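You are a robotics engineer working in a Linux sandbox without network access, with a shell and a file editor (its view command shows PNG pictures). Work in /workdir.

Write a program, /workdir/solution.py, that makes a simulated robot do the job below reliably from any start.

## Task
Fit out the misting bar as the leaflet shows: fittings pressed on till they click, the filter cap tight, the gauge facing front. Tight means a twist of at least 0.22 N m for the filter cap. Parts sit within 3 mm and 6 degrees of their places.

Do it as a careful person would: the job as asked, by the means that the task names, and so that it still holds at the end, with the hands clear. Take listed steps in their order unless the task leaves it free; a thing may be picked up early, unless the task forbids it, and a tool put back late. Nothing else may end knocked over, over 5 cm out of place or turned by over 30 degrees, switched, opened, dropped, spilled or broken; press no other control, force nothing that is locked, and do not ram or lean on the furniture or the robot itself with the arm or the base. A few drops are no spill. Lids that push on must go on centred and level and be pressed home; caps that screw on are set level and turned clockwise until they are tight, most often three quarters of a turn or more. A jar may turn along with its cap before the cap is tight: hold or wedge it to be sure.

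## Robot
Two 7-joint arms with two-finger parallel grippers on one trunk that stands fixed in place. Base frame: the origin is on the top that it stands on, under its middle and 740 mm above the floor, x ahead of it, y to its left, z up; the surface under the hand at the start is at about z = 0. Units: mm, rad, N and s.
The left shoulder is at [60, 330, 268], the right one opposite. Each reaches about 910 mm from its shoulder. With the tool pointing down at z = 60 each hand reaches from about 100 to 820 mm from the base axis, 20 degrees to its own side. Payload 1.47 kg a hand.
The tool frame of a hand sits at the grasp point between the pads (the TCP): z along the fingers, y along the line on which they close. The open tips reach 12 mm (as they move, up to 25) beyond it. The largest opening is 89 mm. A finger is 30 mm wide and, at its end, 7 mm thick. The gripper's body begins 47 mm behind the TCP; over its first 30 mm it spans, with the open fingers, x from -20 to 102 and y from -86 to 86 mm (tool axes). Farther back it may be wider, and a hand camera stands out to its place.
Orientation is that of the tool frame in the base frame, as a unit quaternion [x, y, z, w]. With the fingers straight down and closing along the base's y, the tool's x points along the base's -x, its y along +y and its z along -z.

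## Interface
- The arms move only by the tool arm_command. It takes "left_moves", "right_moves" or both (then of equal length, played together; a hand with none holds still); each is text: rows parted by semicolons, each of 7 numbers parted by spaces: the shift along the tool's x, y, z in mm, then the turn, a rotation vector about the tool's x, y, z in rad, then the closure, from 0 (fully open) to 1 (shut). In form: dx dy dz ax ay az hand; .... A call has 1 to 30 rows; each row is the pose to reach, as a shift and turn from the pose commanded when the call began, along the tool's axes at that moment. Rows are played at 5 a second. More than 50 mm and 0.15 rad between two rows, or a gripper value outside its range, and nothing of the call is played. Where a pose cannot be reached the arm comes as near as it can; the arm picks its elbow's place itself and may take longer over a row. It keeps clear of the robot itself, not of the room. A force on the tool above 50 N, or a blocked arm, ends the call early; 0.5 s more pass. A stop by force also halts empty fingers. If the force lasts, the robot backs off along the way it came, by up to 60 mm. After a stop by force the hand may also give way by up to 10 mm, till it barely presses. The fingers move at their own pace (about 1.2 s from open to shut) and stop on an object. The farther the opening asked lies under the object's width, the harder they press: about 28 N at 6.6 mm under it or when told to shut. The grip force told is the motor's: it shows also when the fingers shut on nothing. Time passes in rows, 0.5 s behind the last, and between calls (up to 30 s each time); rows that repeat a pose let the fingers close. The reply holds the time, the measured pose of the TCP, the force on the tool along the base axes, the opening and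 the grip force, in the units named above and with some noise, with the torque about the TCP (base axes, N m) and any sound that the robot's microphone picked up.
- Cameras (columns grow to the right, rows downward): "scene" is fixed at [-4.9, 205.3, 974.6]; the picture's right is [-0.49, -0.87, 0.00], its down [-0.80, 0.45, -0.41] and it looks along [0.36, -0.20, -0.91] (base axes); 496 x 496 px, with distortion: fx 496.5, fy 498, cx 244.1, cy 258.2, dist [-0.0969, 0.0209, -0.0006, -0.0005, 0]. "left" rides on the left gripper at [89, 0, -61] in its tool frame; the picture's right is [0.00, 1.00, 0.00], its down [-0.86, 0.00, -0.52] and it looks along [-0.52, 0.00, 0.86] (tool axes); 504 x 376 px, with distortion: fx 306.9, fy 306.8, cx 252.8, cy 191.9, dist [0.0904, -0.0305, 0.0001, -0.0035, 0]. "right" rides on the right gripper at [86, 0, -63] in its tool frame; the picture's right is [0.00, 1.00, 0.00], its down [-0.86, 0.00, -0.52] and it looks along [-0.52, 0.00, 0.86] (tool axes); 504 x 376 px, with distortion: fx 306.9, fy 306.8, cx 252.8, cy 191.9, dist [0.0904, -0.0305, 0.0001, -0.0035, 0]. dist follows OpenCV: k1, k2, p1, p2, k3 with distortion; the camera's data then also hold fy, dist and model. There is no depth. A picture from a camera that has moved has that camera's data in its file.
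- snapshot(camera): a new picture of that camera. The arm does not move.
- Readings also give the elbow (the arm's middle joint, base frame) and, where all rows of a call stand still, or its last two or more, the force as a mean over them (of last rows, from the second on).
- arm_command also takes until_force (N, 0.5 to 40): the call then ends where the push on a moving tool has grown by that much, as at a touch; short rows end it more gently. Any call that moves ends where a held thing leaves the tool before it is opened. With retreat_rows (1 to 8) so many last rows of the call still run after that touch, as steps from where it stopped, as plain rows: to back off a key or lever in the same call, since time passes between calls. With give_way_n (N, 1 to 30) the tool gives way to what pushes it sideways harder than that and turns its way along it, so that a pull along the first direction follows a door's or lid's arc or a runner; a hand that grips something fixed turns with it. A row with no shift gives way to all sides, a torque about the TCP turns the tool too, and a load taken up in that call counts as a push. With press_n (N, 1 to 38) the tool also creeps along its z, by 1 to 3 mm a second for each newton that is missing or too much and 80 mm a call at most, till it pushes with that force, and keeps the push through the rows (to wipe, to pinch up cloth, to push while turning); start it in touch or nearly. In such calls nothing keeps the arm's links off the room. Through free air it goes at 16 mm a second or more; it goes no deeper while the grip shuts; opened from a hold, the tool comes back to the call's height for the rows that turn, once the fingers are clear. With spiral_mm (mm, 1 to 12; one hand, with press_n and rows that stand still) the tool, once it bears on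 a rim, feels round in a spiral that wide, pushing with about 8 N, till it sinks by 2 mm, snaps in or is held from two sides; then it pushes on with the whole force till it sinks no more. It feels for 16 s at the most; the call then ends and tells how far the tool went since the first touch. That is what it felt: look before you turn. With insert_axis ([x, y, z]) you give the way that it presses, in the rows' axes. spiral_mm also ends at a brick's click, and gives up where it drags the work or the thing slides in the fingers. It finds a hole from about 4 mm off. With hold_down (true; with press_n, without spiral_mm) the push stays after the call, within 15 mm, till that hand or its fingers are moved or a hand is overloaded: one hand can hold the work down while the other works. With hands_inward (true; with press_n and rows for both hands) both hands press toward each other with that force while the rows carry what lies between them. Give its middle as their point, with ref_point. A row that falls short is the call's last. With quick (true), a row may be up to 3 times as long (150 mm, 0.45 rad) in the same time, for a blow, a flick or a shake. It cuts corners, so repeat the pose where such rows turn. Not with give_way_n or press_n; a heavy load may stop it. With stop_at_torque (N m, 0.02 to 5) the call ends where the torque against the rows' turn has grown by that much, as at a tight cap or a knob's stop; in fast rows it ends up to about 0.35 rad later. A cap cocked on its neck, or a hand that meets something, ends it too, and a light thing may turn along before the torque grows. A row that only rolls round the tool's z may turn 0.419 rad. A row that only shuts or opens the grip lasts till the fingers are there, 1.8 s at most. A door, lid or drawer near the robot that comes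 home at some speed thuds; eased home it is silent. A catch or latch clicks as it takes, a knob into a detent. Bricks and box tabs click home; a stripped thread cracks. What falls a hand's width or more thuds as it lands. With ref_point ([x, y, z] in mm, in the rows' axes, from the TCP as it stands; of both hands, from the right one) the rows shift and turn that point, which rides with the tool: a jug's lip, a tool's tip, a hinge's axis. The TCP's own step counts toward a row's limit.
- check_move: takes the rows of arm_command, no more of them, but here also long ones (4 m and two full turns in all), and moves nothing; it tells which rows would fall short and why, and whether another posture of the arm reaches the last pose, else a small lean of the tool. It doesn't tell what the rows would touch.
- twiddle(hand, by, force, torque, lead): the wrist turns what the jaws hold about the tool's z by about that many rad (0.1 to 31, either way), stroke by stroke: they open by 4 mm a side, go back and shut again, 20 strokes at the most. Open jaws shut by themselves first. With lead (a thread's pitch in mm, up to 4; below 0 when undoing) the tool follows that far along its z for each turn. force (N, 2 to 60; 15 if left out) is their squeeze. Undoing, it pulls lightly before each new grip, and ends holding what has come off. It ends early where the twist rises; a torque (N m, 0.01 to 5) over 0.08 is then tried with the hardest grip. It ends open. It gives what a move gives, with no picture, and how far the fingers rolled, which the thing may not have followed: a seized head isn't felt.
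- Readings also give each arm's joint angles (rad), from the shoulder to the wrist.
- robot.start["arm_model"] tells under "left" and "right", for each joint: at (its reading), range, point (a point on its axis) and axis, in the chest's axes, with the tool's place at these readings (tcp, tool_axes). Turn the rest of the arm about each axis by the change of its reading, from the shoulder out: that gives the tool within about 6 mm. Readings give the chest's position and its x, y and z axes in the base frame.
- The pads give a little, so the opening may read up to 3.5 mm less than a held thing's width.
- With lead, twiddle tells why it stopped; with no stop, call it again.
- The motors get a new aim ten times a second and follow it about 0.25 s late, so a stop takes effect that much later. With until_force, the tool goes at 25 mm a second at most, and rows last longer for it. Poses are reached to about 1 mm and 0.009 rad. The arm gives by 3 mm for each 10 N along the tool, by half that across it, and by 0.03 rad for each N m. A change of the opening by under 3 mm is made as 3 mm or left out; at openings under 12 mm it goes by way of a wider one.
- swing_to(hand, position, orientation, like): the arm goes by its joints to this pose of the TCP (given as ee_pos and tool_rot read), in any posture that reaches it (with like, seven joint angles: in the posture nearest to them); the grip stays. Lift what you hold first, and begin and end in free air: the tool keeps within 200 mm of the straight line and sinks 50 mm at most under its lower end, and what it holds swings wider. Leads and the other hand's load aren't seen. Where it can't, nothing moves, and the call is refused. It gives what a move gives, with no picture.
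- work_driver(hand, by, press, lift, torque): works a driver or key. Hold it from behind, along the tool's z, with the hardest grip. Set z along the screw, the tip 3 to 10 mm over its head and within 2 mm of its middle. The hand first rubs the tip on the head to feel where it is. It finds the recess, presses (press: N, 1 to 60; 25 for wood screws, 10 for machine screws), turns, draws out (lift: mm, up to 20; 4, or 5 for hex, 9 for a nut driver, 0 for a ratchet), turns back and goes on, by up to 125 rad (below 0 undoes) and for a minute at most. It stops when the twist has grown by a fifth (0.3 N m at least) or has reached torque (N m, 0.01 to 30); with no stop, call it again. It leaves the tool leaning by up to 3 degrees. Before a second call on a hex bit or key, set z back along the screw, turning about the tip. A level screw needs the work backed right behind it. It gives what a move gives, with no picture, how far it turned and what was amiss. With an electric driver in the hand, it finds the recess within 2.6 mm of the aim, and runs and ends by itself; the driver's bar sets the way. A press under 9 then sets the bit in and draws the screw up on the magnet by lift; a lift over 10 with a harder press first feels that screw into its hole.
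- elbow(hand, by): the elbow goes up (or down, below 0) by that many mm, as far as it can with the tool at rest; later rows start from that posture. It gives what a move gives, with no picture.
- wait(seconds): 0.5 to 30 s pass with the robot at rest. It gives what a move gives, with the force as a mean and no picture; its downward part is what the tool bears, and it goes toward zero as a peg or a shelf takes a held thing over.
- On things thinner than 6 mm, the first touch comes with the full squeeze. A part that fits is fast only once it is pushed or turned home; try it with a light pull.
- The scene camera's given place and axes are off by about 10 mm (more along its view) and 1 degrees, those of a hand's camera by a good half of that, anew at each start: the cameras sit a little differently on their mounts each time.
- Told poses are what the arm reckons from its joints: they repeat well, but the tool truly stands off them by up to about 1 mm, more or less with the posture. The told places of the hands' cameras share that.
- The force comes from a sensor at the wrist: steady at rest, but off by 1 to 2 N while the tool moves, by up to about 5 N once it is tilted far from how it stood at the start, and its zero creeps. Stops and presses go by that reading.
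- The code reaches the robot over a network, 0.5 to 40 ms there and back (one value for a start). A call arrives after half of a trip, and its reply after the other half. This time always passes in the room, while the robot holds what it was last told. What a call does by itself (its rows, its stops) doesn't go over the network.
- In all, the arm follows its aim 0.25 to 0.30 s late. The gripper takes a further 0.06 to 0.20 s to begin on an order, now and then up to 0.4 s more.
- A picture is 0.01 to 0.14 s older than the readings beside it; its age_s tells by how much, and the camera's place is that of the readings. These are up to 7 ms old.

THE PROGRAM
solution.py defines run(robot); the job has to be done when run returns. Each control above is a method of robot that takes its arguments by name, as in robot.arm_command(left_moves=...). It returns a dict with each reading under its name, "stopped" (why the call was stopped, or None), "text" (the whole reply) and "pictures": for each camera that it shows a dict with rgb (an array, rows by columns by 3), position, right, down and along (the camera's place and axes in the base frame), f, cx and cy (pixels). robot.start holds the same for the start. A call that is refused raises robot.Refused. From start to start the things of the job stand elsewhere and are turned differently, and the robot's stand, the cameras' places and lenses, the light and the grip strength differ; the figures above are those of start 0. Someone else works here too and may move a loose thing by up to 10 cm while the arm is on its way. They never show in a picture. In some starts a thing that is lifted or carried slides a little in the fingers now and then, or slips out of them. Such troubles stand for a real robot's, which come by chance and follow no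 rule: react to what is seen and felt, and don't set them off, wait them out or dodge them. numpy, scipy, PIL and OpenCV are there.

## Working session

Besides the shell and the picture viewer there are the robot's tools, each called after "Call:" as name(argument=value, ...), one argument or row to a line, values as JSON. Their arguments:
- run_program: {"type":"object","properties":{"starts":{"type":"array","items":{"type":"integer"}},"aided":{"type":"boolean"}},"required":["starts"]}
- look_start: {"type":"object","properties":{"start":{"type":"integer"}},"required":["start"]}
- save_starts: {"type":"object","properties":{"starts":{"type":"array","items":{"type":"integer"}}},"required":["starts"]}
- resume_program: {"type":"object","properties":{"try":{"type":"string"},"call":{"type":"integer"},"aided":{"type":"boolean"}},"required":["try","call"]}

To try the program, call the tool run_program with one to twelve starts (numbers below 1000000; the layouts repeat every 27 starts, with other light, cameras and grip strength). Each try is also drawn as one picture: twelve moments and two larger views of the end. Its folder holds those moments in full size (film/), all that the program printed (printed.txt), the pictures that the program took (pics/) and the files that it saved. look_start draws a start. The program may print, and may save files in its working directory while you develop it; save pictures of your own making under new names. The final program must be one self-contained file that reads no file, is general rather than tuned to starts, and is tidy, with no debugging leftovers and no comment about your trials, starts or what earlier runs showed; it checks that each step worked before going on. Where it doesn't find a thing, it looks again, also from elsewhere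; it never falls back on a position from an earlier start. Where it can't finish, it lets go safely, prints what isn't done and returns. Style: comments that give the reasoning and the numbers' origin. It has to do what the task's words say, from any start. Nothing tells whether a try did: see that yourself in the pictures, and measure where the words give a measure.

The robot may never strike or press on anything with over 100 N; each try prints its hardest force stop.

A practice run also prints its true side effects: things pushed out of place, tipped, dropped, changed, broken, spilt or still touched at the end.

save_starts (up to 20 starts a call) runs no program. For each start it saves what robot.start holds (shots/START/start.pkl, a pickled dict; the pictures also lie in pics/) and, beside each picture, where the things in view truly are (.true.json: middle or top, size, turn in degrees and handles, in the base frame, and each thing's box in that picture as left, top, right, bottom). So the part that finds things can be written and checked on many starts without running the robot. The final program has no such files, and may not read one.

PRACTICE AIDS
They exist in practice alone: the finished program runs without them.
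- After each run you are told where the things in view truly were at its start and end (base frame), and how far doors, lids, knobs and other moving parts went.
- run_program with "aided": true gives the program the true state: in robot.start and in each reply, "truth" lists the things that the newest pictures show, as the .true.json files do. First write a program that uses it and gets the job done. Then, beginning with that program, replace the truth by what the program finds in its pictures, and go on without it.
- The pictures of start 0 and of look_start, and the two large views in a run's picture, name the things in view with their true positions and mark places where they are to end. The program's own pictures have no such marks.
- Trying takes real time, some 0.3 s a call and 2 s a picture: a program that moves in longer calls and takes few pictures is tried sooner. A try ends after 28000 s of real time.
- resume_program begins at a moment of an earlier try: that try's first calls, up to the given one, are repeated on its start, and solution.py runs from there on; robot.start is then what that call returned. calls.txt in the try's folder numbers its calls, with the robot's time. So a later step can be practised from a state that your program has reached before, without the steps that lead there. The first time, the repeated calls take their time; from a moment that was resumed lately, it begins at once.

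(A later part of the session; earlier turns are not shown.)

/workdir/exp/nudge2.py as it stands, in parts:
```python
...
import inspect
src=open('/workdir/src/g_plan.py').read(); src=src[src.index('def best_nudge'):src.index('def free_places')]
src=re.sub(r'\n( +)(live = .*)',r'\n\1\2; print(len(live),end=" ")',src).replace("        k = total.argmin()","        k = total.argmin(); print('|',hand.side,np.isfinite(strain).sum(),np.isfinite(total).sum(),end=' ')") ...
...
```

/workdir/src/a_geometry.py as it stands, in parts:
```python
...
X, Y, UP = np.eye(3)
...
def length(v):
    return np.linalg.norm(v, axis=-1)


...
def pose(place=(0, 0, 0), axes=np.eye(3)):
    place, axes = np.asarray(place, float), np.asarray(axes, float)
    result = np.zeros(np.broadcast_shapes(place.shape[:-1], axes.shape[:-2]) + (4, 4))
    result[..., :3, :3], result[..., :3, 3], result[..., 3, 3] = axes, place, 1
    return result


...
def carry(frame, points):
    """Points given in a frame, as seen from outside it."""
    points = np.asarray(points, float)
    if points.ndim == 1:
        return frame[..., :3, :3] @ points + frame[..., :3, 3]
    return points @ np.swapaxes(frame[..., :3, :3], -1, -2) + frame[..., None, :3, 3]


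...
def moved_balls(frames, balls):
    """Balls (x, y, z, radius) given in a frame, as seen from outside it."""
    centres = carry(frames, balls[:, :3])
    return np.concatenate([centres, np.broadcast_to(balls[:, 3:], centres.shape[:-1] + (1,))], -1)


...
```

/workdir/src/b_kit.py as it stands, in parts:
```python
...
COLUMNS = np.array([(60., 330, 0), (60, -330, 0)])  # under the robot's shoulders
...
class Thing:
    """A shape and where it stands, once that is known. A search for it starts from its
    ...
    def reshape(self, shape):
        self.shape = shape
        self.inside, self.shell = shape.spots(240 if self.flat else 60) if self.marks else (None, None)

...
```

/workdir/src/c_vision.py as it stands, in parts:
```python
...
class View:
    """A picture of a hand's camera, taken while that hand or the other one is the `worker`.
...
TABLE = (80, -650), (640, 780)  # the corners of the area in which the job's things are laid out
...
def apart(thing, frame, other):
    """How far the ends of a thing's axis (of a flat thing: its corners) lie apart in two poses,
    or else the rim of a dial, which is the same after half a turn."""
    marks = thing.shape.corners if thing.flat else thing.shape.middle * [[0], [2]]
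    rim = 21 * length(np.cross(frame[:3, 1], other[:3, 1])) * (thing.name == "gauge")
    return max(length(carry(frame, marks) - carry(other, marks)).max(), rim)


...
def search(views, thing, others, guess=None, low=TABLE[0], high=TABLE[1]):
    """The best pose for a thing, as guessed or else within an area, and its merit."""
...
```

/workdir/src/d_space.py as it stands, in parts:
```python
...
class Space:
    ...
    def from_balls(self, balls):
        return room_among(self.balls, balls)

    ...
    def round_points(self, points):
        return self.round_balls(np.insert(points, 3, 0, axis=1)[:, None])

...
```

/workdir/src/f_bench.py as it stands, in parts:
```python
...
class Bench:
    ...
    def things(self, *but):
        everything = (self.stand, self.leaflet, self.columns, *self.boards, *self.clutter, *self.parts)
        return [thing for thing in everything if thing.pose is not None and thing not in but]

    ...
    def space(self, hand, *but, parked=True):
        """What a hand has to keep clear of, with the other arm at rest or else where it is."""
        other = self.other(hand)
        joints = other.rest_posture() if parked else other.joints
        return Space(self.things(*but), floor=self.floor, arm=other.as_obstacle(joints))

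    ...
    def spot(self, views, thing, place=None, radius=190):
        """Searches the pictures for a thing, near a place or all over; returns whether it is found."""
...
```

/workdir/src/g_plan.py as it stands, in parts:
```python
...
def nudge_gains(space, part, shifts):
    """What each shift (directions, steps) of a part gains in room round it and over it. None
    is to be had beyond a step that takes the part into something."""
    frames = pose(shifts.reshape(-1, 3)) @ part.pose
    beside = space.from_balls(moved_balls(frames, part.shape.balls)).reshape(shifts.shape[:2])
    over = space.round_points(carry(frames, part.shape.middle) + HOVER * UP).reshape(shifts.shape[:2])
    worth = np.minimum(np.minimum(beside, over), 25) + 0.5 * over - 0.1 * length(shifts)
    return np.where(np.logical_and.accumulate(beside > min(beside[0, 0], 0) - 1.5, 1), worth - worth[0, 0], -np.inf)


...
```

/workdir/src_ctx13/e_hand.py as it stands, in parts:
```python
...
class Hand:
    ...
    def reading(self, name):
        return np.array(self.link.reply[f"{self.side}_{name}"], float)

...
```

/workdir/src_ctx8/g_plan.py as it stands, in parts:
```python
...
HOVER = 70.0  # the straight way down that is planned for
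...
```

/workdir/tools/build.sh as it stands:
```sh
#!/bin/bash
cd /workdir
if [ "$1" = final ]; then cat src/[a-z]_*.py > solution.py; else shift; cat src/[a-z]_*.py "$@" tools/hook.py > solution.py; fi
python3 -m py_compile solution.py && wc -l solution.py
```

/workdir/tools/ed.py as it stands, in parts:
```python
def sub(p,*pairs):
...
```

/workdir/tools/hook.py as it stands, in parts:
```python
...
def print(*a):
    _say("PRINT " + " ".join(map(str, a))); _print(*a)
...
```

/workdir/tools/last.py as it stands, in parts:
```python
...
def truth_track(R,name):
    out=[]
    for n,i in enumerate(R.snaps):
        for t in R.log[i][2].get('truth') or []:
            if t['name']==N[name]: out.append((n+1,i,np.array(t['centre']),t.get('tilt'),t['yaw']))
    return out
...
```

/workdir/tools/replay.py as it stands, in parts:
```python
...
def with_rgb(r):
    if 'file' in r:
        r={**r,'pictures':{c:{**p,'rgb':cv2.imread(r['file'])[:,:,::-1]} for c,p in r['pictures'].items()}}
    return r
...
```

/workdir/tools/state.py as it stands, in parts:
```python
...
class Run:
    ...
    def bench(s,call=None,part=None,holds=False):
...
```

```bash
cd /workdir; sed -n 400,545p src/c_vision.py; cat tools/last.py
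```

```text
def wrong_way_round(views, part, frame):
    """A squat part has much the same outline on its head. But the hollow in its foot is at
    least 30 % darker than the rim round it, while its top varies by about 10 %."""
    rings = turn(UP, circle(16))[:, :3, 0] * np.reshape(HOLLOWS[part.name], (2, 1, 1))
    vote = 0.01 * (frame[2, 2] + 0.5)  # where neither end shows, it is taken not to be on its head
    for view, (sign, foot) in product(views, ((1, frame), (-1, end_for_end(part, frame)))):
        pixels = view.project(carry(foot, rings))
        if unit(foot[:3, 3] - view.eye) @ foot[:3, 2] > 0.55 and view.colour_at(0, pixels)[1].all():
            hollow, rim = np.log(sample(view.rgb, pixels).max(-1) + 8)
            vote += sign * (np.median(rim - hollow) - 0.25)
    return vote < 0


def merit(views, thing, frame, others):
    """How sure it is that a thing stands in a pose: by its edges, its colours and its footing."""
    score = (agreement(views, thing.shape, frame, others)[0] + colour_score(views, thing, frame)) / 2
    if not thing.flat:
        space = Space(others)
        score -= 0.03 * max(abs(hovering(thing, frame, space)) - 3, 0) + space.covered(carry(frame, thing.shape.middle[None]))[0]
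    # Seen from above, a tall part too looks much the same on its head, but seldom stands so.
    score -= 0.3 * wrong_way_round(views, thing, frame) if thing.squat else 0.06 * (frame[2, 2] < -0.5)
    return score - buried(thing, frame, others)


def laid_down(part, frame, space):
    """The nearest pose in which a part rests on what lies under it, which tells its tilt
    better than pictures from above do. None if there is none, as when an edge props it up."""
    downs = part.rests @ frame[:3, :3].T
    down, middle = downs[downs[:, 2].argmin()], carry(frame, part.shape.middle)
    frame = about(middle, np.r_[0, 0, 0, swivel(down, -UP)]) @ frame
    height = hovering(part, frame, space)
    level = space.ground(carry(frame, part.shape.corners)).max() == space.ground(middle)
    return raised(frame, -height) if level and abs(height) < 5 and angle(down, -UP) < 30 * DEG else None


def settle(views, thing, frame, others, quick=False):
    """Refines a rough pose; returns it with its merit."""
    reaches = thing.reaches[:-2] if quick else thing.reaches
    frame = fit(views, thing.shape, frame, FLAT if thing.flat else FREE, others, reaches)
    if thing.squat and wrong_way_round(views, thing, frame):
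        frame = end_for_end(thing, frame)
    score = merit(views, thing, frame, others)
    resting = None if thing.flat else laid_down(thing, frame, Space(others))
    if resting is not None:
        resting = fit(views, thing.shape, resting, RESTING, others, reaches[-2:])
        rested = merit(views, thing, resting, others)
        if rested > score - 0.08:  # a free fit always does a little better
            return resting, rested
    if thing.squat and not quick:  # propped up by an edge, it looks much the same whichever way it tilts
        middle = carry(frame, thing.shape.middle)
        level = about(middle, np.r_[0, 0, 0, swivel(frame[:3, 2], np.sign(frame[2, 2]) * UP)]) @ frame
        frames = [fit(views, thing.shape, about(middle, np.r_[0, 0, 0, 20 * DEG * axis]) @ level, FREE, others) for axis in (X, Y, -X, -Y)]
        return max([(frame, score)] + [(tilted, merit(views, thing, tilted, others)) for tilted in frames], key=lambda found: found[1])
    return frame, score


def in_racks(views, part, others):
    """A part's poses in the two likeliest holes of the racks, where little of it shows from above."""
    holes = [board.pose @ raised(pose(hole), -part.spigot) for board in others if board.name == "board" for hole in RACK_HOLES]
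    likeliest = np.argsort(-colour_score(views, part, np.array(holes)))[:2]
    return [holes[k] @ turn(UP, roll) for k in likeliest for roll in part.rolls[:2]]


def search(views, thing, others, guess=None, low=TABLE[0], high=TABLE[1]):
    """The best pose for a thing, as guessed or else within an area, and its merit."""
    others = [t for t in others if t.pose is not None and t is not thing]
    views = [view.without(others, thing) for view in views]
    space = Space(others)
    rough = []
    for mark in thing.marks:
        places = patches(views, mark, low, high)
        for place in places[(space.round_points(places) > 0) & ~space.covered(places)][:3]:
            near = views if thing.flat else facing_views(views, place, 6)
            rough += [(score, frame, near) for score, frame in rough_poses(near, thing, mark, place, space)
                      if not buried(thing, frame, others)]
    # Colours tell the place well but the orientation poorly: the edges decide among the best.
    distinct = [] if guess is None else [(guess, views)]
    for frame in in_racks(views, thing, others) if thing.spigot else ():
        if near := facing_views(views, carry(frame, thing.shape.middle), 6):
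            distinct.append((frame, near))
    for score, frame, near in sorted(rough, key=lambda r: -r[0]):
        if len(distinct) < 14 and all(apart(thing, frame, other) > 8 for other, _ in distinct):
            distinct.append((frame, near))
            if thing.spigot and hovering(thing, raised(frame, thing.spigot), space) < 1:  # or it stands beside the hole
                distinct.append((raised(frame, thing.spigot), near))
    tried = sorted(((*settle(near, thing, frame, others, quick=True), near) for frame, near in distinct), key=lambda t: -t[1])
    return max((settle(near, thing, frame, others) for frame, _, near in tried[:3]), key=lambda f: f[1], default=(None, 0))


def locate_load(views, part, grasp):
    """Where a held part is in the tool's frame, and its agreement. Besides the grasp given,
    the best of many slides and swivels along the pads are tried."""
    x, z, tilt = grid(np.arange(-12, 13, 3), np.arange(-12, 13, 3), np.arange(-40, 41, 10) * DEG)
    starts = about((0, 0, 18), np.column_stack([x, 0 * x, z, 0 * x, tilt, 0 * x])) @ grasp
    frames = [fit(views, part.shape, start, IN_HAND) for start in (grasp, *starts[np.argsort(-colour_score(views, part, starts))[:4]])]
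    scores = [agreement(views, part.shape, frame)[0] - 0.004 * apart(part, frame, grasp) for frame in frames]
    return frames[np.argmax(scores)], max(scores)


def doubt(views, shape, frame):
    """How far across its axis a held part's foot may be off, by the edges found: one sigma, in mm."""
    rows = np.vstack([np.diag(1 / IN_HAND), *(edge_equations(o, frame, 2, frame[:3, 3])[0] for o in outlines(views, shape, frame))])
    across = frame[:3, :2]
    return np.sqrt(np.linalg.eigvalsh(across.T @ np.linalg.inv(rows.T @ rows)[:3, :3] @ across)[-1])


def choose_rack(views, board):
    """Gives a board the rack, long or short, that the pictures show on it."""
    shapes = [board_shape(rack_length) for rack_length in RACK_LENGTHS]
    fits = [(shape, fit(views, shape, board.pose @ turn(UP, half), FLAT, (), (8, 5, 3))) for shape in shapes for half in (0, np.pi)]
    board.shape, board.pose = max(fits, key=lambda found: agreement(views, *found)[0])


def needle_contrast(view, face):
    """How much darker than its flanks the line is on which a dial's needle rests: from the
    hub down to the left. `face` has its origin in the middle of that side of the gauge."""
    along, aside, right, up = np.meshgrid(np.arange(0, 13), [0, -5, 5], np.arange(-2, 2.1, 0.5), np.arange(-2, 2.1), indexing="ij")
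    points = np.stack([right + (aside - along) * 0.707, up - (aside + along) * 0.707, 0 * up], -1)
    pixels = view.project(carry(face, points.reshape(-1, 3))).reshape(13 * 3, -1, 2)
    level = np.log(sample(view.rgb, pixels)[..., 1] + 8).reshape(13, 3, -1)
    return np.max(np.median(level[:, 1:].min(1) - level[:, 0], 0))


def find_clutter(views, known):
    """Whatever else is large and stands on the table, as balls: a block of 16 mm cells from
    which every cell is carved away through which a picture shows the table. Over 200 mm from
    the job's things there is no need to go, so there what was not seen counts as taken."""
    cells = np.stack(np.meshgrid(np.arange(70, 660, 16), np.arange(-800, 800, 16), np.arange(8, 280, 16), indexing="ij"), -1)
    seen, bare = np.zeros((2, *cells.shape[:3]))
    for view in views:
        member, shown = view.colour_at(COLOURS.index("table"), view.project(cells))
        seen, bare = seen + shown, bare + member * shown
    room = Space(known, floor=-np.inf).round_points(cells[:, :, 0].reshape(-1, 3)).reshape(cells.shape[:2])
    solid = (bare < 0.8) & ((seen >= 2) | (room[..., None] > 200))
    # Loose parts are under 64 mm wide and so don't count.
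    solid[..., 0] = ndimage.binary_opening(solid[..., 0] & (room > 25), np.ones((4, 4)))
    solid = np.logical_and.accumulate(solid, axis=2)
    skin = solid & ~ndimage.binary_erosion(solid, border_value=1)
    skin[..., [0, -1]] = solid[..., [0, -1]]  # the bottom keeps a search off a cloth's pattern
    clutter = Thing("clutter", Shape([drum("none", -2, -1, 1)], np.insert(cells[skin], 3, 13, axis=1)), [])
    clutter.pose = pose()
    return clutter
"""last.py RUN PARTNAME: last true and believed poses"""
exec(open('/workdir/tools/state.py').read())
N={'cap': 'filter cap', 'tap': 'tap grip', 'coupling': 'hose coupling', 'gauge': 'pressure gauge', 'screen': 'filter screen', 'stopper': 'end stopper'}
for c in RISERS: N[c+' riser']=c+' riser pipe'; N[c+' nozzle']=c+' mist nozzle'
def truth_track(R,name):
    out=[]
    for n,i in enumerate(R.snaps):
        for t in R.log[i][2].get('truth') or []:
            if t['name']==N[name]: out.append((n+1,i,np.array(t['centre']),t.get('tilt'),t['yaw']))
    return out
def closest(R,place,after,k=3):
    c=[]
    for n,i in enumerate(R.snaps):
        if i<after: continue
        p=list(R.log[i][2]['pictures'].values())[0]; cam=told_camera(p); q=carry(inverse(cam),np.array(place,float))
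        if q[2]>0 and abs(q[0]/q[2])<0.6 and -0.5<q[1]/q[2]<0.15: c.append((length(q),n+1))
    return [n for _,n in sorted(c)[:k]]
def crop(R,n,place,half=60,size=300):
    v=R.view(n); px=v.project(np.array(place,float)[None])[0]; r=int(half*v.focal[0]/length(v.eye-place))
    im=np.pad(v.rgb[:,:,::-1],((r,r),(r,r),(0,0))); x,y=px.astype(int)
    im=cv2.resize(im[y:y+2*r,x:x+2*r],(size,size),interpolation=cv2.INTER_CUBIC); cv2.putText(im,f"{R.dir[-4:]} #{n}",(3,14),0,.45,(255,0,255),1)
    return im
```

```bash
cd /workdir; tools/build.sh dev >/dev/null; cat > exp/stop_fp.py <<'EOF'
exec(open('/workdir/tools/last.py').read())
import sys
ds=sorted(glob.glob('/workdir/data/04[2-6]/*'))
ds=[d for d in ds if os.path.exists(d+'/log.pkl') and os.path.exists(d+'/states.pkl') and len(glob.glob(d+'/pics/*'))>30]
ds=ds[int(sys.argv[1])::4][:9]
for d in ds:
    R=Run(d); c=R.states['green riser']['call']; b=R.bench(part='green riser'); ns=[n for n,i in enumerate(R.snaps) if i<c][:24]
    views=[]
    for n in ns:
        side=R.log[R.snaps[n]][1]['camera']; h=b.hands[side=='right']; b.link.reply=R.reading(R.snaps[n]); views.append(View(with_rgb(R.log[R.snaps[n]][2])['pictures'][side],h,h))
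    out=[]
    p=R.P['stopper']; was=p.pose
    if was is None: continue
    f,s=search(views,p,b.things(p))
    ghost=Thing('ghost',p.shape,[]); ghost.pose=was
    fp=[]
    for vs,lo,hi in ((views,*TABLE),(views[:3],(-100,-800),(640,800)),(views[3:6],(-100,-800),(640,800)),(views[-3:],(-100,-800),(640,800)),(views[11:14],(-100,-800),(640,800))):
        g,t=search(vs,p,b.things(p)+[ghost],None,lo,hi); fp.append(f'{t:.2f}'+(f'@{g[:3,3].round()}' if t>0.3 else ''))
    bad=[]
    for q in b.parts:
        w=q.pose
        if w is None or q is p: continue
        q.pose=None; ok=b.spot(views,q)
        if not ok or apart(q,q.pose,w)>3: bad.append(q.name+(' LOST' if not ok else f' d{apart(q,q.pose,w):.1f}'))
        q.pose=w
    print(d[-13:],f'true {s:.2f} d {apart(p,f,was):.1f} false',*fp,bad,flush=True)
EOF
(timeout 560 python3 exp/stop_fp.py 0 > /tmp/a0.txt 2>&1 &) ; timeout 560 python3 exp/stop_fp.py 1 > /tmp/a1.txt 2>&1; sleep 5; cat /tmp/a0.txt /tmp/a1.txt
```

```text
043_start1002 true 0.74 d 0.0 false 0.41@[ 465. -203.   14.] 0.29 0.44@[517. 215.  14.] 0.42@[585. 380.  14.] 0.43@[ 475. -224.   14.] []
044_start1029 true 0.75 d 405.6 false 0.76@[ 214. -392.   23.] 0.72@[ 214. -392.   22.] 0.46@[551. 231.  14.] 0.66@[ 214. -392.   23.] 0.56@[ 234. -391.   16.] []
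046_start1112 true 0.67 d 0.1 false 0.42@[ 385. -481.   14.] 0.47@[ 389. -510.   14.] 0.34@[ 465. -196.   14.] 0.49@[577. 348.  14.] 0.32@[-123. -164.   14.] ['screen d50.0']
046_start1117 true 0.68 d 0.0 false 0.27 0.23 0.39@[-18. 182.  14.] 0.52@[-65. 401.   7.] 0.27 []
046_start1121 true 0.68 d 0.3 false 0.24 0.24 0.44@[514. 190.  14.] 0.52@[-51. 362.  14.] 0.42@[ 617. -560.    1.] ['screen d50.0']
043_start1005 true 0.72 d 1.4 false 0.31@[ 479. -203.    8.] 0.36@[607. 334.  14.] 0.39@[385. 540.  42.] 0.45@[621. 466.   4.] 0.43@[ 623. -525.    1.] []
044_start1032 true 0.71 d 0.1 false 0.29 0.61@[ 380. -451.   -0.] 0.34@[ -2. 229.  14.] 0.10 0.42@[ 631. -492.    6.] ['screen d50.1']
046_start1114 true 0.61 d 1.2 false 0.16 0.28 0.40@[  5. 212.  14.] 0.41@[559. 396.  14.] 0.52@[ -87. -146.   14.] ['gauge d4.3']
046_start1118 true 0.68 d 0.4 false 0.36@[ 259. -500.   14.] 0.48@[ 384. -325.   14.] 0.49@[ 468. -123.   14.] 0.12 0.32@[ 558. -348.   14.] []
046_start1122 true 0.69 d 0.0 false 0.36@[464. -57.  14.] 0.33@[607. 301.  14.] 0.36@[479. 190.  14.] 0.50@[571. 429.  14.] 0.35@[344. -24.   2.] []
```

```bash
cd /workdir; cat > exp/q1.py <<'EOF'
exec(open('/workdir/tools/last.py').read())
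R=Run('044_start1029'); b=R.bench(part='green riser'); print(R.P['stopper'].pose[:3,3].round(), R.states['green riser']['call'])
print([ (t[0],t[2].round().tolist()) for t in truth_track(R,'stopper')][:3])
print(open(R.dir+'/printed.txt').read()[:800])
print(R.P['screen'].twins.shape, R.P['screen'].twins[:,2,2])
EOF
python3 exp/q1.py; sed -n 220,272p src/b_kit.py; sed -n 1,30p src/a_geometry.py
```

```text
[391. -30.  17.] 77
[(1, [228.0, -379.0, 20.0]), (2, [228.0, -379.0, 20.0]), (3, [228.0, -379.0, 20.0])]
red nozzle: the fingers did not close on the red nozzle as planned
stopper: no longer in place: stopper
coupling: the coupling slipped out
tap: the tap slipped out
The misting bar is fitted out.

(48, 4, 4) [ 1.  1.  1.  1.  1.  1.  1.  1.  1.  1.  1.  1.  1.  1.  1.  1.  1.  1.  1.  1.  1.  1.  1.  1. -1. -1. -1. -1. -1. -1. -1. -1. -1. -1. -1. -1. -1. -1. -1. -1. -1. -1. -1. -1. -1. -1. -1.
 -1.]
class Thing:
    """A shape and where it stands, once that is known. A search for it starts from its
    `marks`: patches of some colour and width at some height over the table."""

    flat, squat, spigot = True, False, 0.0

    def __init__(self, name, shape, marks, yaws=circle(12), reaches=(12, 8, 5, 3)):
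        self.name, self.marks, self.yaws, self.pose = name, marks, yaws, None
        self.reaches = reaches  # how many pixels off its edges are looked for, from the first fit to the last
        self.whereabouts = None  # where to look first when its pose is unknown
        self.reshape(shape)

    def reshape(self, shape):
        self.shape = shape
        self.inside, self.shell = shape.spots(240 if self.flat else 60) if self.marks else (None, None)

    @property
    def middle(self):
        return carry(self.pose, self.shape.middle)


class Part(Thing):
    """A loose part. It may lie, lean or stand, on the table, on a board or in a rack."""

    flat = False

    def __init__(self, name, shape, colour, width, heights=(13, 30), more=()):
        super().__init__(name, shape, [(colour, width, height) for height in heights] + list(more), reaches=(6, 4, 3, 2))
        self.spigot = 16.0 if name in ("gauge", "stopper") or "riser" in name else 0.0
        # The turns about its axis that leave it the same, and those at which the pads may
        # close on it: the gauge has its faces and its rim.
        self.twins = turn(UP, circle({"gauge": 1, "tap": 6}.get(name, 24)))
        self.rolls = circle(4 if name == "gauge" else 1)
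        if name == "screen":  # its two ends are alike
            self.twins = np.concatenate([self.twins, about(shape.middle, np.r_[0, 0, 0, np.pi * X]) @ self.twins])
        self.squat = name in HOLLOWS  # these mostly lie on their foot
        self.rests = shape.rests()
        self.mounted = None  # its pose on the stand, while it is there but not yet fast
        self.holds = []


def make_things():
    stand = Thing("stand", stand_shape(), [("green", 22, 50)])
    boards = [Thing("board", board_shape(rack_length), [("wood", 150, 5)]) for rack_length in RACK_LENGTHS]
    leaflet = Thing("leaflet", leaflet_shape(), [("metal", 200, 60)], np.linspace(-0.5, 0.5, 7), (40, 24, 12, 8, 5, 3))  # it faces its reader
    parts = [Part(f"{c} riser", turned(riser_profile(c, tall)), c, 16, (15, 50)) for c, tall in RISERS.items()]
    parts += [Part("cap", turned(CAP), "blue", 45, (30,)), Part("tap", tap_shape(), "red", 30, (15,)),
              Part("coupling", turned(COUPLING), "brass", 24, (17,)),
              Part("gauge", gauge_shape(), "brass", 14, (15, 33), [("metal", 30, 62)]),
              Part("screen", turned(SCREEN), "blue", 16, (16, 50, 58))]
    parts += [Part(f"{c} nozzle", turned(nozzle_profile(c)), c, 18, (14,)) for c in RISERS]
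    parts += [Part("stopper", turned(STOPPER), "white", 18, (15,))]
    return stand, boards, leaflet, parts
"""Fits out the misting bar in the leaflet's order: risers, nozzles, end stopper, filter screen,
filter cap, hose coupling, tap grip and gauge.

1. Survey. Both hand cameras look the table over and are calibrated on the stand. Each part is
   located by laying the outline of its model on the pictures.
2. Taking. A hold is planned that suits the part both as it lies and on its seat, with room for
   the hand and the arm. A part that lies badly is first laid out anew.
3. Seating. The other hand's camera measures the held part over its seat. It is then lowered by
   touch and let go.
4. Making fast. Push fits are pressed with the shut fingertips till they click, the cap is
   turned till the twist is well over 0.22 N m, and the gauge is turned to the front first.

Every step is checked by picture, touch, opening or sound. When a check fails, the hand is freed,
the things concerned are looked for again, and the step is taken up anew.

Units are mm, rad and N; places are in the base frame unless a comment says otherwise.
"""
import copy
from collections import namedtuple
from itertools import product, takewhile

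import cv2
import numpy as np
from scipy import ndimage
from scipy.optimize import least_squares
from scipy.spatial import ConvexHull
from scipy.spatial.transform import Rotation

# --------------------------------------------------------------------------------------
# Geometry. A pose is a 4 x 4 matrix; every helper also takes stacks of them.
```

```bash
cd /workdir; cat > /tmp/e.py <<'EOF'
exec(open('tools/ed.py').read())
sub('g_plan.py',('''    """What each shift (directions, steps) of a part gains in room round it and over it. None
    is to be had beyond a step that takes the part into something."""
    frames = pose(shifts.reshape(-1, 3)) @ part.pose
    beside = space.from_balls(moved_balls(frames, part.shape.balls)).reshape(shifts.shape[:2])
    over = space.round_points(carry(frames, part.shape.middle) + HOVER * UP).reshape(shifts.shape[:2])
    worth = np.minimum(np.minimum(beside, over), 25) + 0.5 * over - 0.1 * length(shifts)
''','''    """What each shift (directions, steps) of a part gains in room round it and over it. None
    is to be had beyond a step that takes the part into something."""
    frames, places = pose(shifts.reshape(-1, 3)) @ part.pose, part.middle + shifts
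    beside = space.from_balls(moved_balls(frames, part.shape.balls)).reshape(shifts.shape[:2])
    over = space.round_points(places.reshape(-1, 3) + HOVER * UP).reshape(shifts.shape[:2])
    rearward = np.maximum(COLUMNS[0, 0] + 90 - places[..., 0], 0)  # there the shoulders keep the hands from getting down
    worth = np.minimum(np.minimum(beside, over), 25) + 0.5 * over - 0.1 * length(shifts) - 0.3 * rearward
'''))
sub('a_geometry.py',('''   the hand and the arm. A part that lies badly is first laid out anew.
''','''   the hand and the arm. A part that lies badly is first laid out anew, or nudged into the open.
'''),('''the things concerned are looked for again, and the step is taken up anew.
''','''the things concerned are looked for again, and the step is taken up anew. A step that still fails
is tried once more after the others.
'''))
EOF
python3 /tmp/e.py; tools/build.sh dev; cat exp/nudge3.py; ls -la /tmp/stuck.pkl; cat data/048/048_start1129/printed.txt; grep -n "nudge" data/048/048_start1129/trace.txt | head -20
```

```text
2778 solution.py
__name__='x'
exec(open('/workdir/exp/nudge.py').read())
S=pickle.load(open('/tmp/stuck.pkl','rb'))
for run,name in CASES:
    R=Run('046_start'+run); b=R.bench(S[run,name][0]); b.floor=0; p=R.P[name]; p.pose=S[run,name][1]; p.holds=holds_on(p)
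    out=[f'{p.middle.round()}']
    for k in range(3):
        t0=time.time(); plan=best_nudge(b,p)
        if not plan: out.append(f'no nudge {time.time()-t0:.0f}s'); break
        w,s=plan; out.append(f'[{w.hand.side} {s.round()} lean {angle((w.frame@w.hold.tool)[:3,2],-UP)/DEG:.0f} cost {w.cost:.1f} {time.time()-t0:.0f}s]'); p.pose=pose(s)@p.pose
        a=any_hold(b,p); out.append(f'{p.middle.round()} {a}')
        if a!='-': break
    print(run,name,*out,flush=True)
-rw-r--r-- 1 agent agent 1394 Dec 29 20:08 /tmp/stuck.pkl
[dropped yellow riser at [116. 216. 116.]]
yellow riser: the yellow riser slipped out
red riser: the red riser slipped out
red riser: the red riser slipped out
[dropped green nozzle at [183. 348.  96.]]
green nozzle: the green nozzle slipped out
[dropped yellow nozzle at [ 138. -242.   97.]]
yellow nozzle: the yellow nozzle slipped out
[dropped red nozzle at [ 80. 201.  87.]]
red nozzle: the red nozzle slipped out
red nozzle: the fingers don't get down to the red nozzle
red nozzle: the fingers don't get down to the red nozzle
red nozzle: the fingers don't get down to the red nozzle
red nozzle: the fingers don't get down to the red nozzle
red nozzle: no free way for the right hand
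red nozzle: the red nozzle can't be got hold of
red nozzle: the red nozzle can't be got hold of
red nozzle: the fingers don't get down to the red nozzle
red nozzle: the fingers don't get down to the red nozzle
[dropped cap at [ 174. -274.   88.]]
cap: the cap slipped out
cap: the cap can't be got hold of
gauge: the right hand was stopped on its way up
red nozzle: the fingers don't get down to the red nozzle
red nozzle: the fingers don't get down to the red nozzle
red nozzle: no free way for the left hand
red nozzle: the red nozzle can't be got hold of
red nozzle: the fingers don't get down to the red nozzle
red nozzle: the red nozzle can't be got hold of
red nozzle: the red nozzle can't be got hold of
red nozzle: no free way for the right hand
red nozzle: the red nozzle can't be got hold of
red nozzle: the red nozzle can't be got hold of
Not done: red nozzle
274: 159 t 311.4 c   79     nudge(yellow riser, <r c-4.9 phi142 lean53u w0 o0 h0.0 q[1.2 0.4 0.0 2.1 1.3 0.9 2.4]>, [-90.0 0.0 0.0])
1189: 680 t1562.0 c  271     nudge(red nozzle, <r c-6.8 phi110 lean22d w0 o0 h0.0 q[0.6 0.4 1.0 2.2 -0.9 0.4 -2.3]>, [-100.0 0.0 0.0])
1231: 708 t1652.5 c  287     nudge(red nozzle, <l c-6.6 phi126 lean36d w0 o0 h0.0 q[1.4 -0.5 0.0 2.9 0.1 1.3 -0.8]>, [-100.0 0.0 0.0])
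1283: 746 t1766.2 c  304     nudge(red nozzle, <l c1.2 phi121 lean53u w0 o0 h0.0 q[2.2 -0.1 0.0 2.7 -0.2 1.5 1.7]>, [-17.3 10.0 0.0])
1313: 768 t1826.3 c  315     nudge(red nozzle, <l c1.5 phi114 lean44u w0 o0 h0.0 q[2.6 -0.3 0.0 2.8 -0.1 1.4 -2.4]>, [21.2 -21.2 0.0])
1328: 778 t1876.5 c  316     nudge XX Setback: the fingers don't get down to the red nozzle
1350: 790 t1898.6 c  328     nudge(red nozzle, <l c-7.6 phi117 lean57u w0 o0 h0.0 q[2.2 -0.0 0.5 2.6 -0.1 1.5 2.4]>, [70.7 -70.7 0.0])
1364: 799 t1935.6 c  328     nudge XX Setback: the fingers don't get down to the red nozzle
1386: 811 t1959.6 c  340     nudge(red nozzle, <l c1.5 phi123 lean48d w0 o0 h0.0 q[2.3 -0.2 0.0 2.8 -0.2 1.4 1.2]>, [-8.7 5.0 0.0])
1420: 835 t2030.5 c  355     nudge(red nozzle, <l c-4.3 phi121 lean53u w0 o0 h0.0 q[2.2 -0.1 0.5 2.7 -0.1 1.5 -2.6]>, [70.7 -70.7 0.0])
1435: 845 t2075.1 c  355     nudge XX Setback: the fingers don't get down to the red nozzle
1457: 857 t2096.2 c  365     nudge(red nozzle, <l c-4.1 phi123 lean46u w0 o0 h0.0 q[2.6 -0.2 0.0 2.8 -0.0 1.4 2.6]>, [70.7 -70.7 0.0])
1472: 867 t2128.4 c  365     nudge XX Setback: the fingers don't get down to the red nozzle
1494: 879 t2148.0 c  375     nudge(red nozzle, <r c-6.2 phi115 lean55u w0 o0 h0.0 q[2.7 1.1 -1.0 1.5 -0.1 1.1 2.5]>, [70.7 -70.7 0.0])
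1496: 880 t2160.2 c  377     nudge XX Setback: no free way for the right hand
1517: 891 t2180.5 c  388     nudge(red nozzle, <l c1.5 phi128 lean56d w0 o0 h0.0 q[2.5 -0.1 0.0 2.7 -0.2 1.5 -1.2]>, [-8.7 5.0 0.0])
1580: 933 t2299.2 c  415     nudge(red nozzle, <l c2.2 phi132 lean54u w0 o0 h0.0 q[2.4 -0.1 0.0 2.7 -0.1 1.5 1.9]>, [-8.7 5.0 0.0])
1648: 978 t2412.4 c  444     nudge(red nozzle, <l c3.6 phi139 lean51d w0 o0 h0.0 q[2.2 -0.2 0.0 2.7 -0.1 1.5 -1.5]>, [-8.7 5.0 0.0])
1678:1000 t2485.9 c  456     nudge(red nozzle, <l c2.0 phi139 lean49u w0 o0 h0.0 q[2.2 -0.2 0.0 2.7 -0.1 1.4 -1.9]>, [-8.7 5.0 0.0])
2587:1573 t3961.4 c  652     nudge(red nozzle, <l c1.3 phi151 lean60u w0 o0 h0.0 q[2.3 0.0 0.0 2.6 -0.1 1.5 2.5]>, [-8.7 5.0 0.0])
```

```bash
cd /workdir; sed -i 's/S=pickle.load/import sys\nS=pickle.load/' exp/nudge3.py; cat exp/nudge.py | head -30; timeout 500 python3 exp/nudge3.py 2>&1 | tail -15
```

```text
exec(open('/workdir/tools/last.py').read())
import sys,time,re
def any_hold(b,p):
    for hand in b.hands:
        for k in range(0,len(p.holds),32):
            if any(best_ways(hand,b.space(hand,p),p.holds[k:k+32],p.pose@p.twins)): return 'U'
    return 'c' if chance_holds(b,p) else '-'
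CASES=[('1114','green nozzle'),('1114','red nozzle'),('1115','coupling'),('1124','screen'),('1121','green nozzle'),('1123','green nozzle'),('1124','red riser')]
def stuck(run,name):
    R=Run('046_start'+run); L=open(R.dir+'/trace.txt').read().split('\n')
    c=[int(l.split()[0]) for l in L if f'mount({name})' in l][-1]
    nxt=min(s for s in R.snaps if s>=c); prv=max(s for s in R.snaps if s<c)
    b=R.bench(prv+1,holds=True); b.floor=0; p=R.P[name]
    views=[R.view(R.snaps.index(prv)+1-k) for k in range(6)]; b=R.bench(prv+1); b.floor=0
    t=[x for x in truth_track(R,name) if x[1]<=prv][-1]
    p.pose=None; b.spot(views,p,t[2],60)
    return R,b,p
if __name__=='__main__':
  for run,name in CASES:
    R,b,p=stuck(run,name)
    if p.pose is None: print(run,name,'not spotted'); continue
    out=[]
    for k in range(3):
        a=any_hold(b,p); out.append(f'{p.middle.round()} {a}')
        if a!='-': break
        t0=time.time(); plan=best_nudge(b,p)
        if not plan: out.append('no nudge'); break
        w,s=plan; out.append(f'[{w.hand.side} {s.round()} lean {angle((w.frame@w.hold.tool)[:3,2],-UP)/DEG:.0f} cost {w.cost:.1f} {time.time()-t0:.0f}s]'); p.pose=pose(s)@p.pose
    print(run,name,*out,flush=True)
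1114 green nozzle [129. 287.   8.] [right [-26. -97.   0.] lean 52 cost -7.6 6s] [103. 191.   8.] U
1114 red nozzle [494. 198.   9.] [left [97. 26.  0.] lean 35 cost -1.8 6s] [590. 223.   9.] U
1115 coupling [114. 274.  12.] [right [9. 5. 0.] lean 48 cost 0.9 11s] [122. 279.  12.] - [right [35. 35.  0.] lean 48 cost -2.5 10s] [158. 314.  12.] - [right [  -0. -100.    0.] lean 34 cost -5.2 11s] [158. 214.  12.] U
1124 screen [ 138. -392.   11.] [right [-26. -97.   0.] lean 43 cost -5.2 14s] [ 112. -489.   11.] U
1121 green nozzle [169.  18.  16.] no nudge 11s
1123 green nozzle [277. -58.  16.] no nudge 14s
1124 red riser [310.  -0.  17.] no nudge 5s
```

```bash
cd /workdir; rm -rf src_ctx14; cp -r src src_ctx14; tools/build.sh final; cp solution.py final_049.py; python3 - <<'EOF'
import ast,re,builtins
s=open('/workdir/solution.py').read(); t=ast.parse(s)
defs=[n.name for n in ast.walk(t) if isinstance(n,(ast.FunctionDef,ast.ClassDef))]
tops=[x.id for n in t.body if isinstance(n,ast.Assign) for tg in n.targets for x in ast.walk(tg) if isinstance(x,ast.Name)]
imps=[(a.asname or a.name) for n in t.body if isinstance(n,(ast.Import,ast.ImportFrom)) for a in n.names]
print('unused',[d for d in defs+tops+imps if len(re.findall(r'\b'+re.escape(d)+r'\b',s))<2])
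stored={x.id for x in ast.walk(t) if isinstance(x,ast.Name) and isinstance(x.ctx,ast.Store)}|{a.arg for a in ast.walk(t) if isinstance(a,ast.arg)}|set(defs)|set(imps)|set(dir(builtins))|{h.name for h in ast.walk(t) if isinstance(h,ast.ExceptHandler)}
print('undefined',{x.id for x in ast.walk(t) if isinstance(x,ast.Name) and x.id not in stored})
print('words',[l for l in s.split('\n') if re.search(r'truth|open\(|pickle|trial|start \d|earlier run|debug|TODO',l)])
print('longest',max(map(len,s.split('\n'))))
EOF
```

```text
2669 solution.py
unused []
undefined set()
words []
longest 158
```

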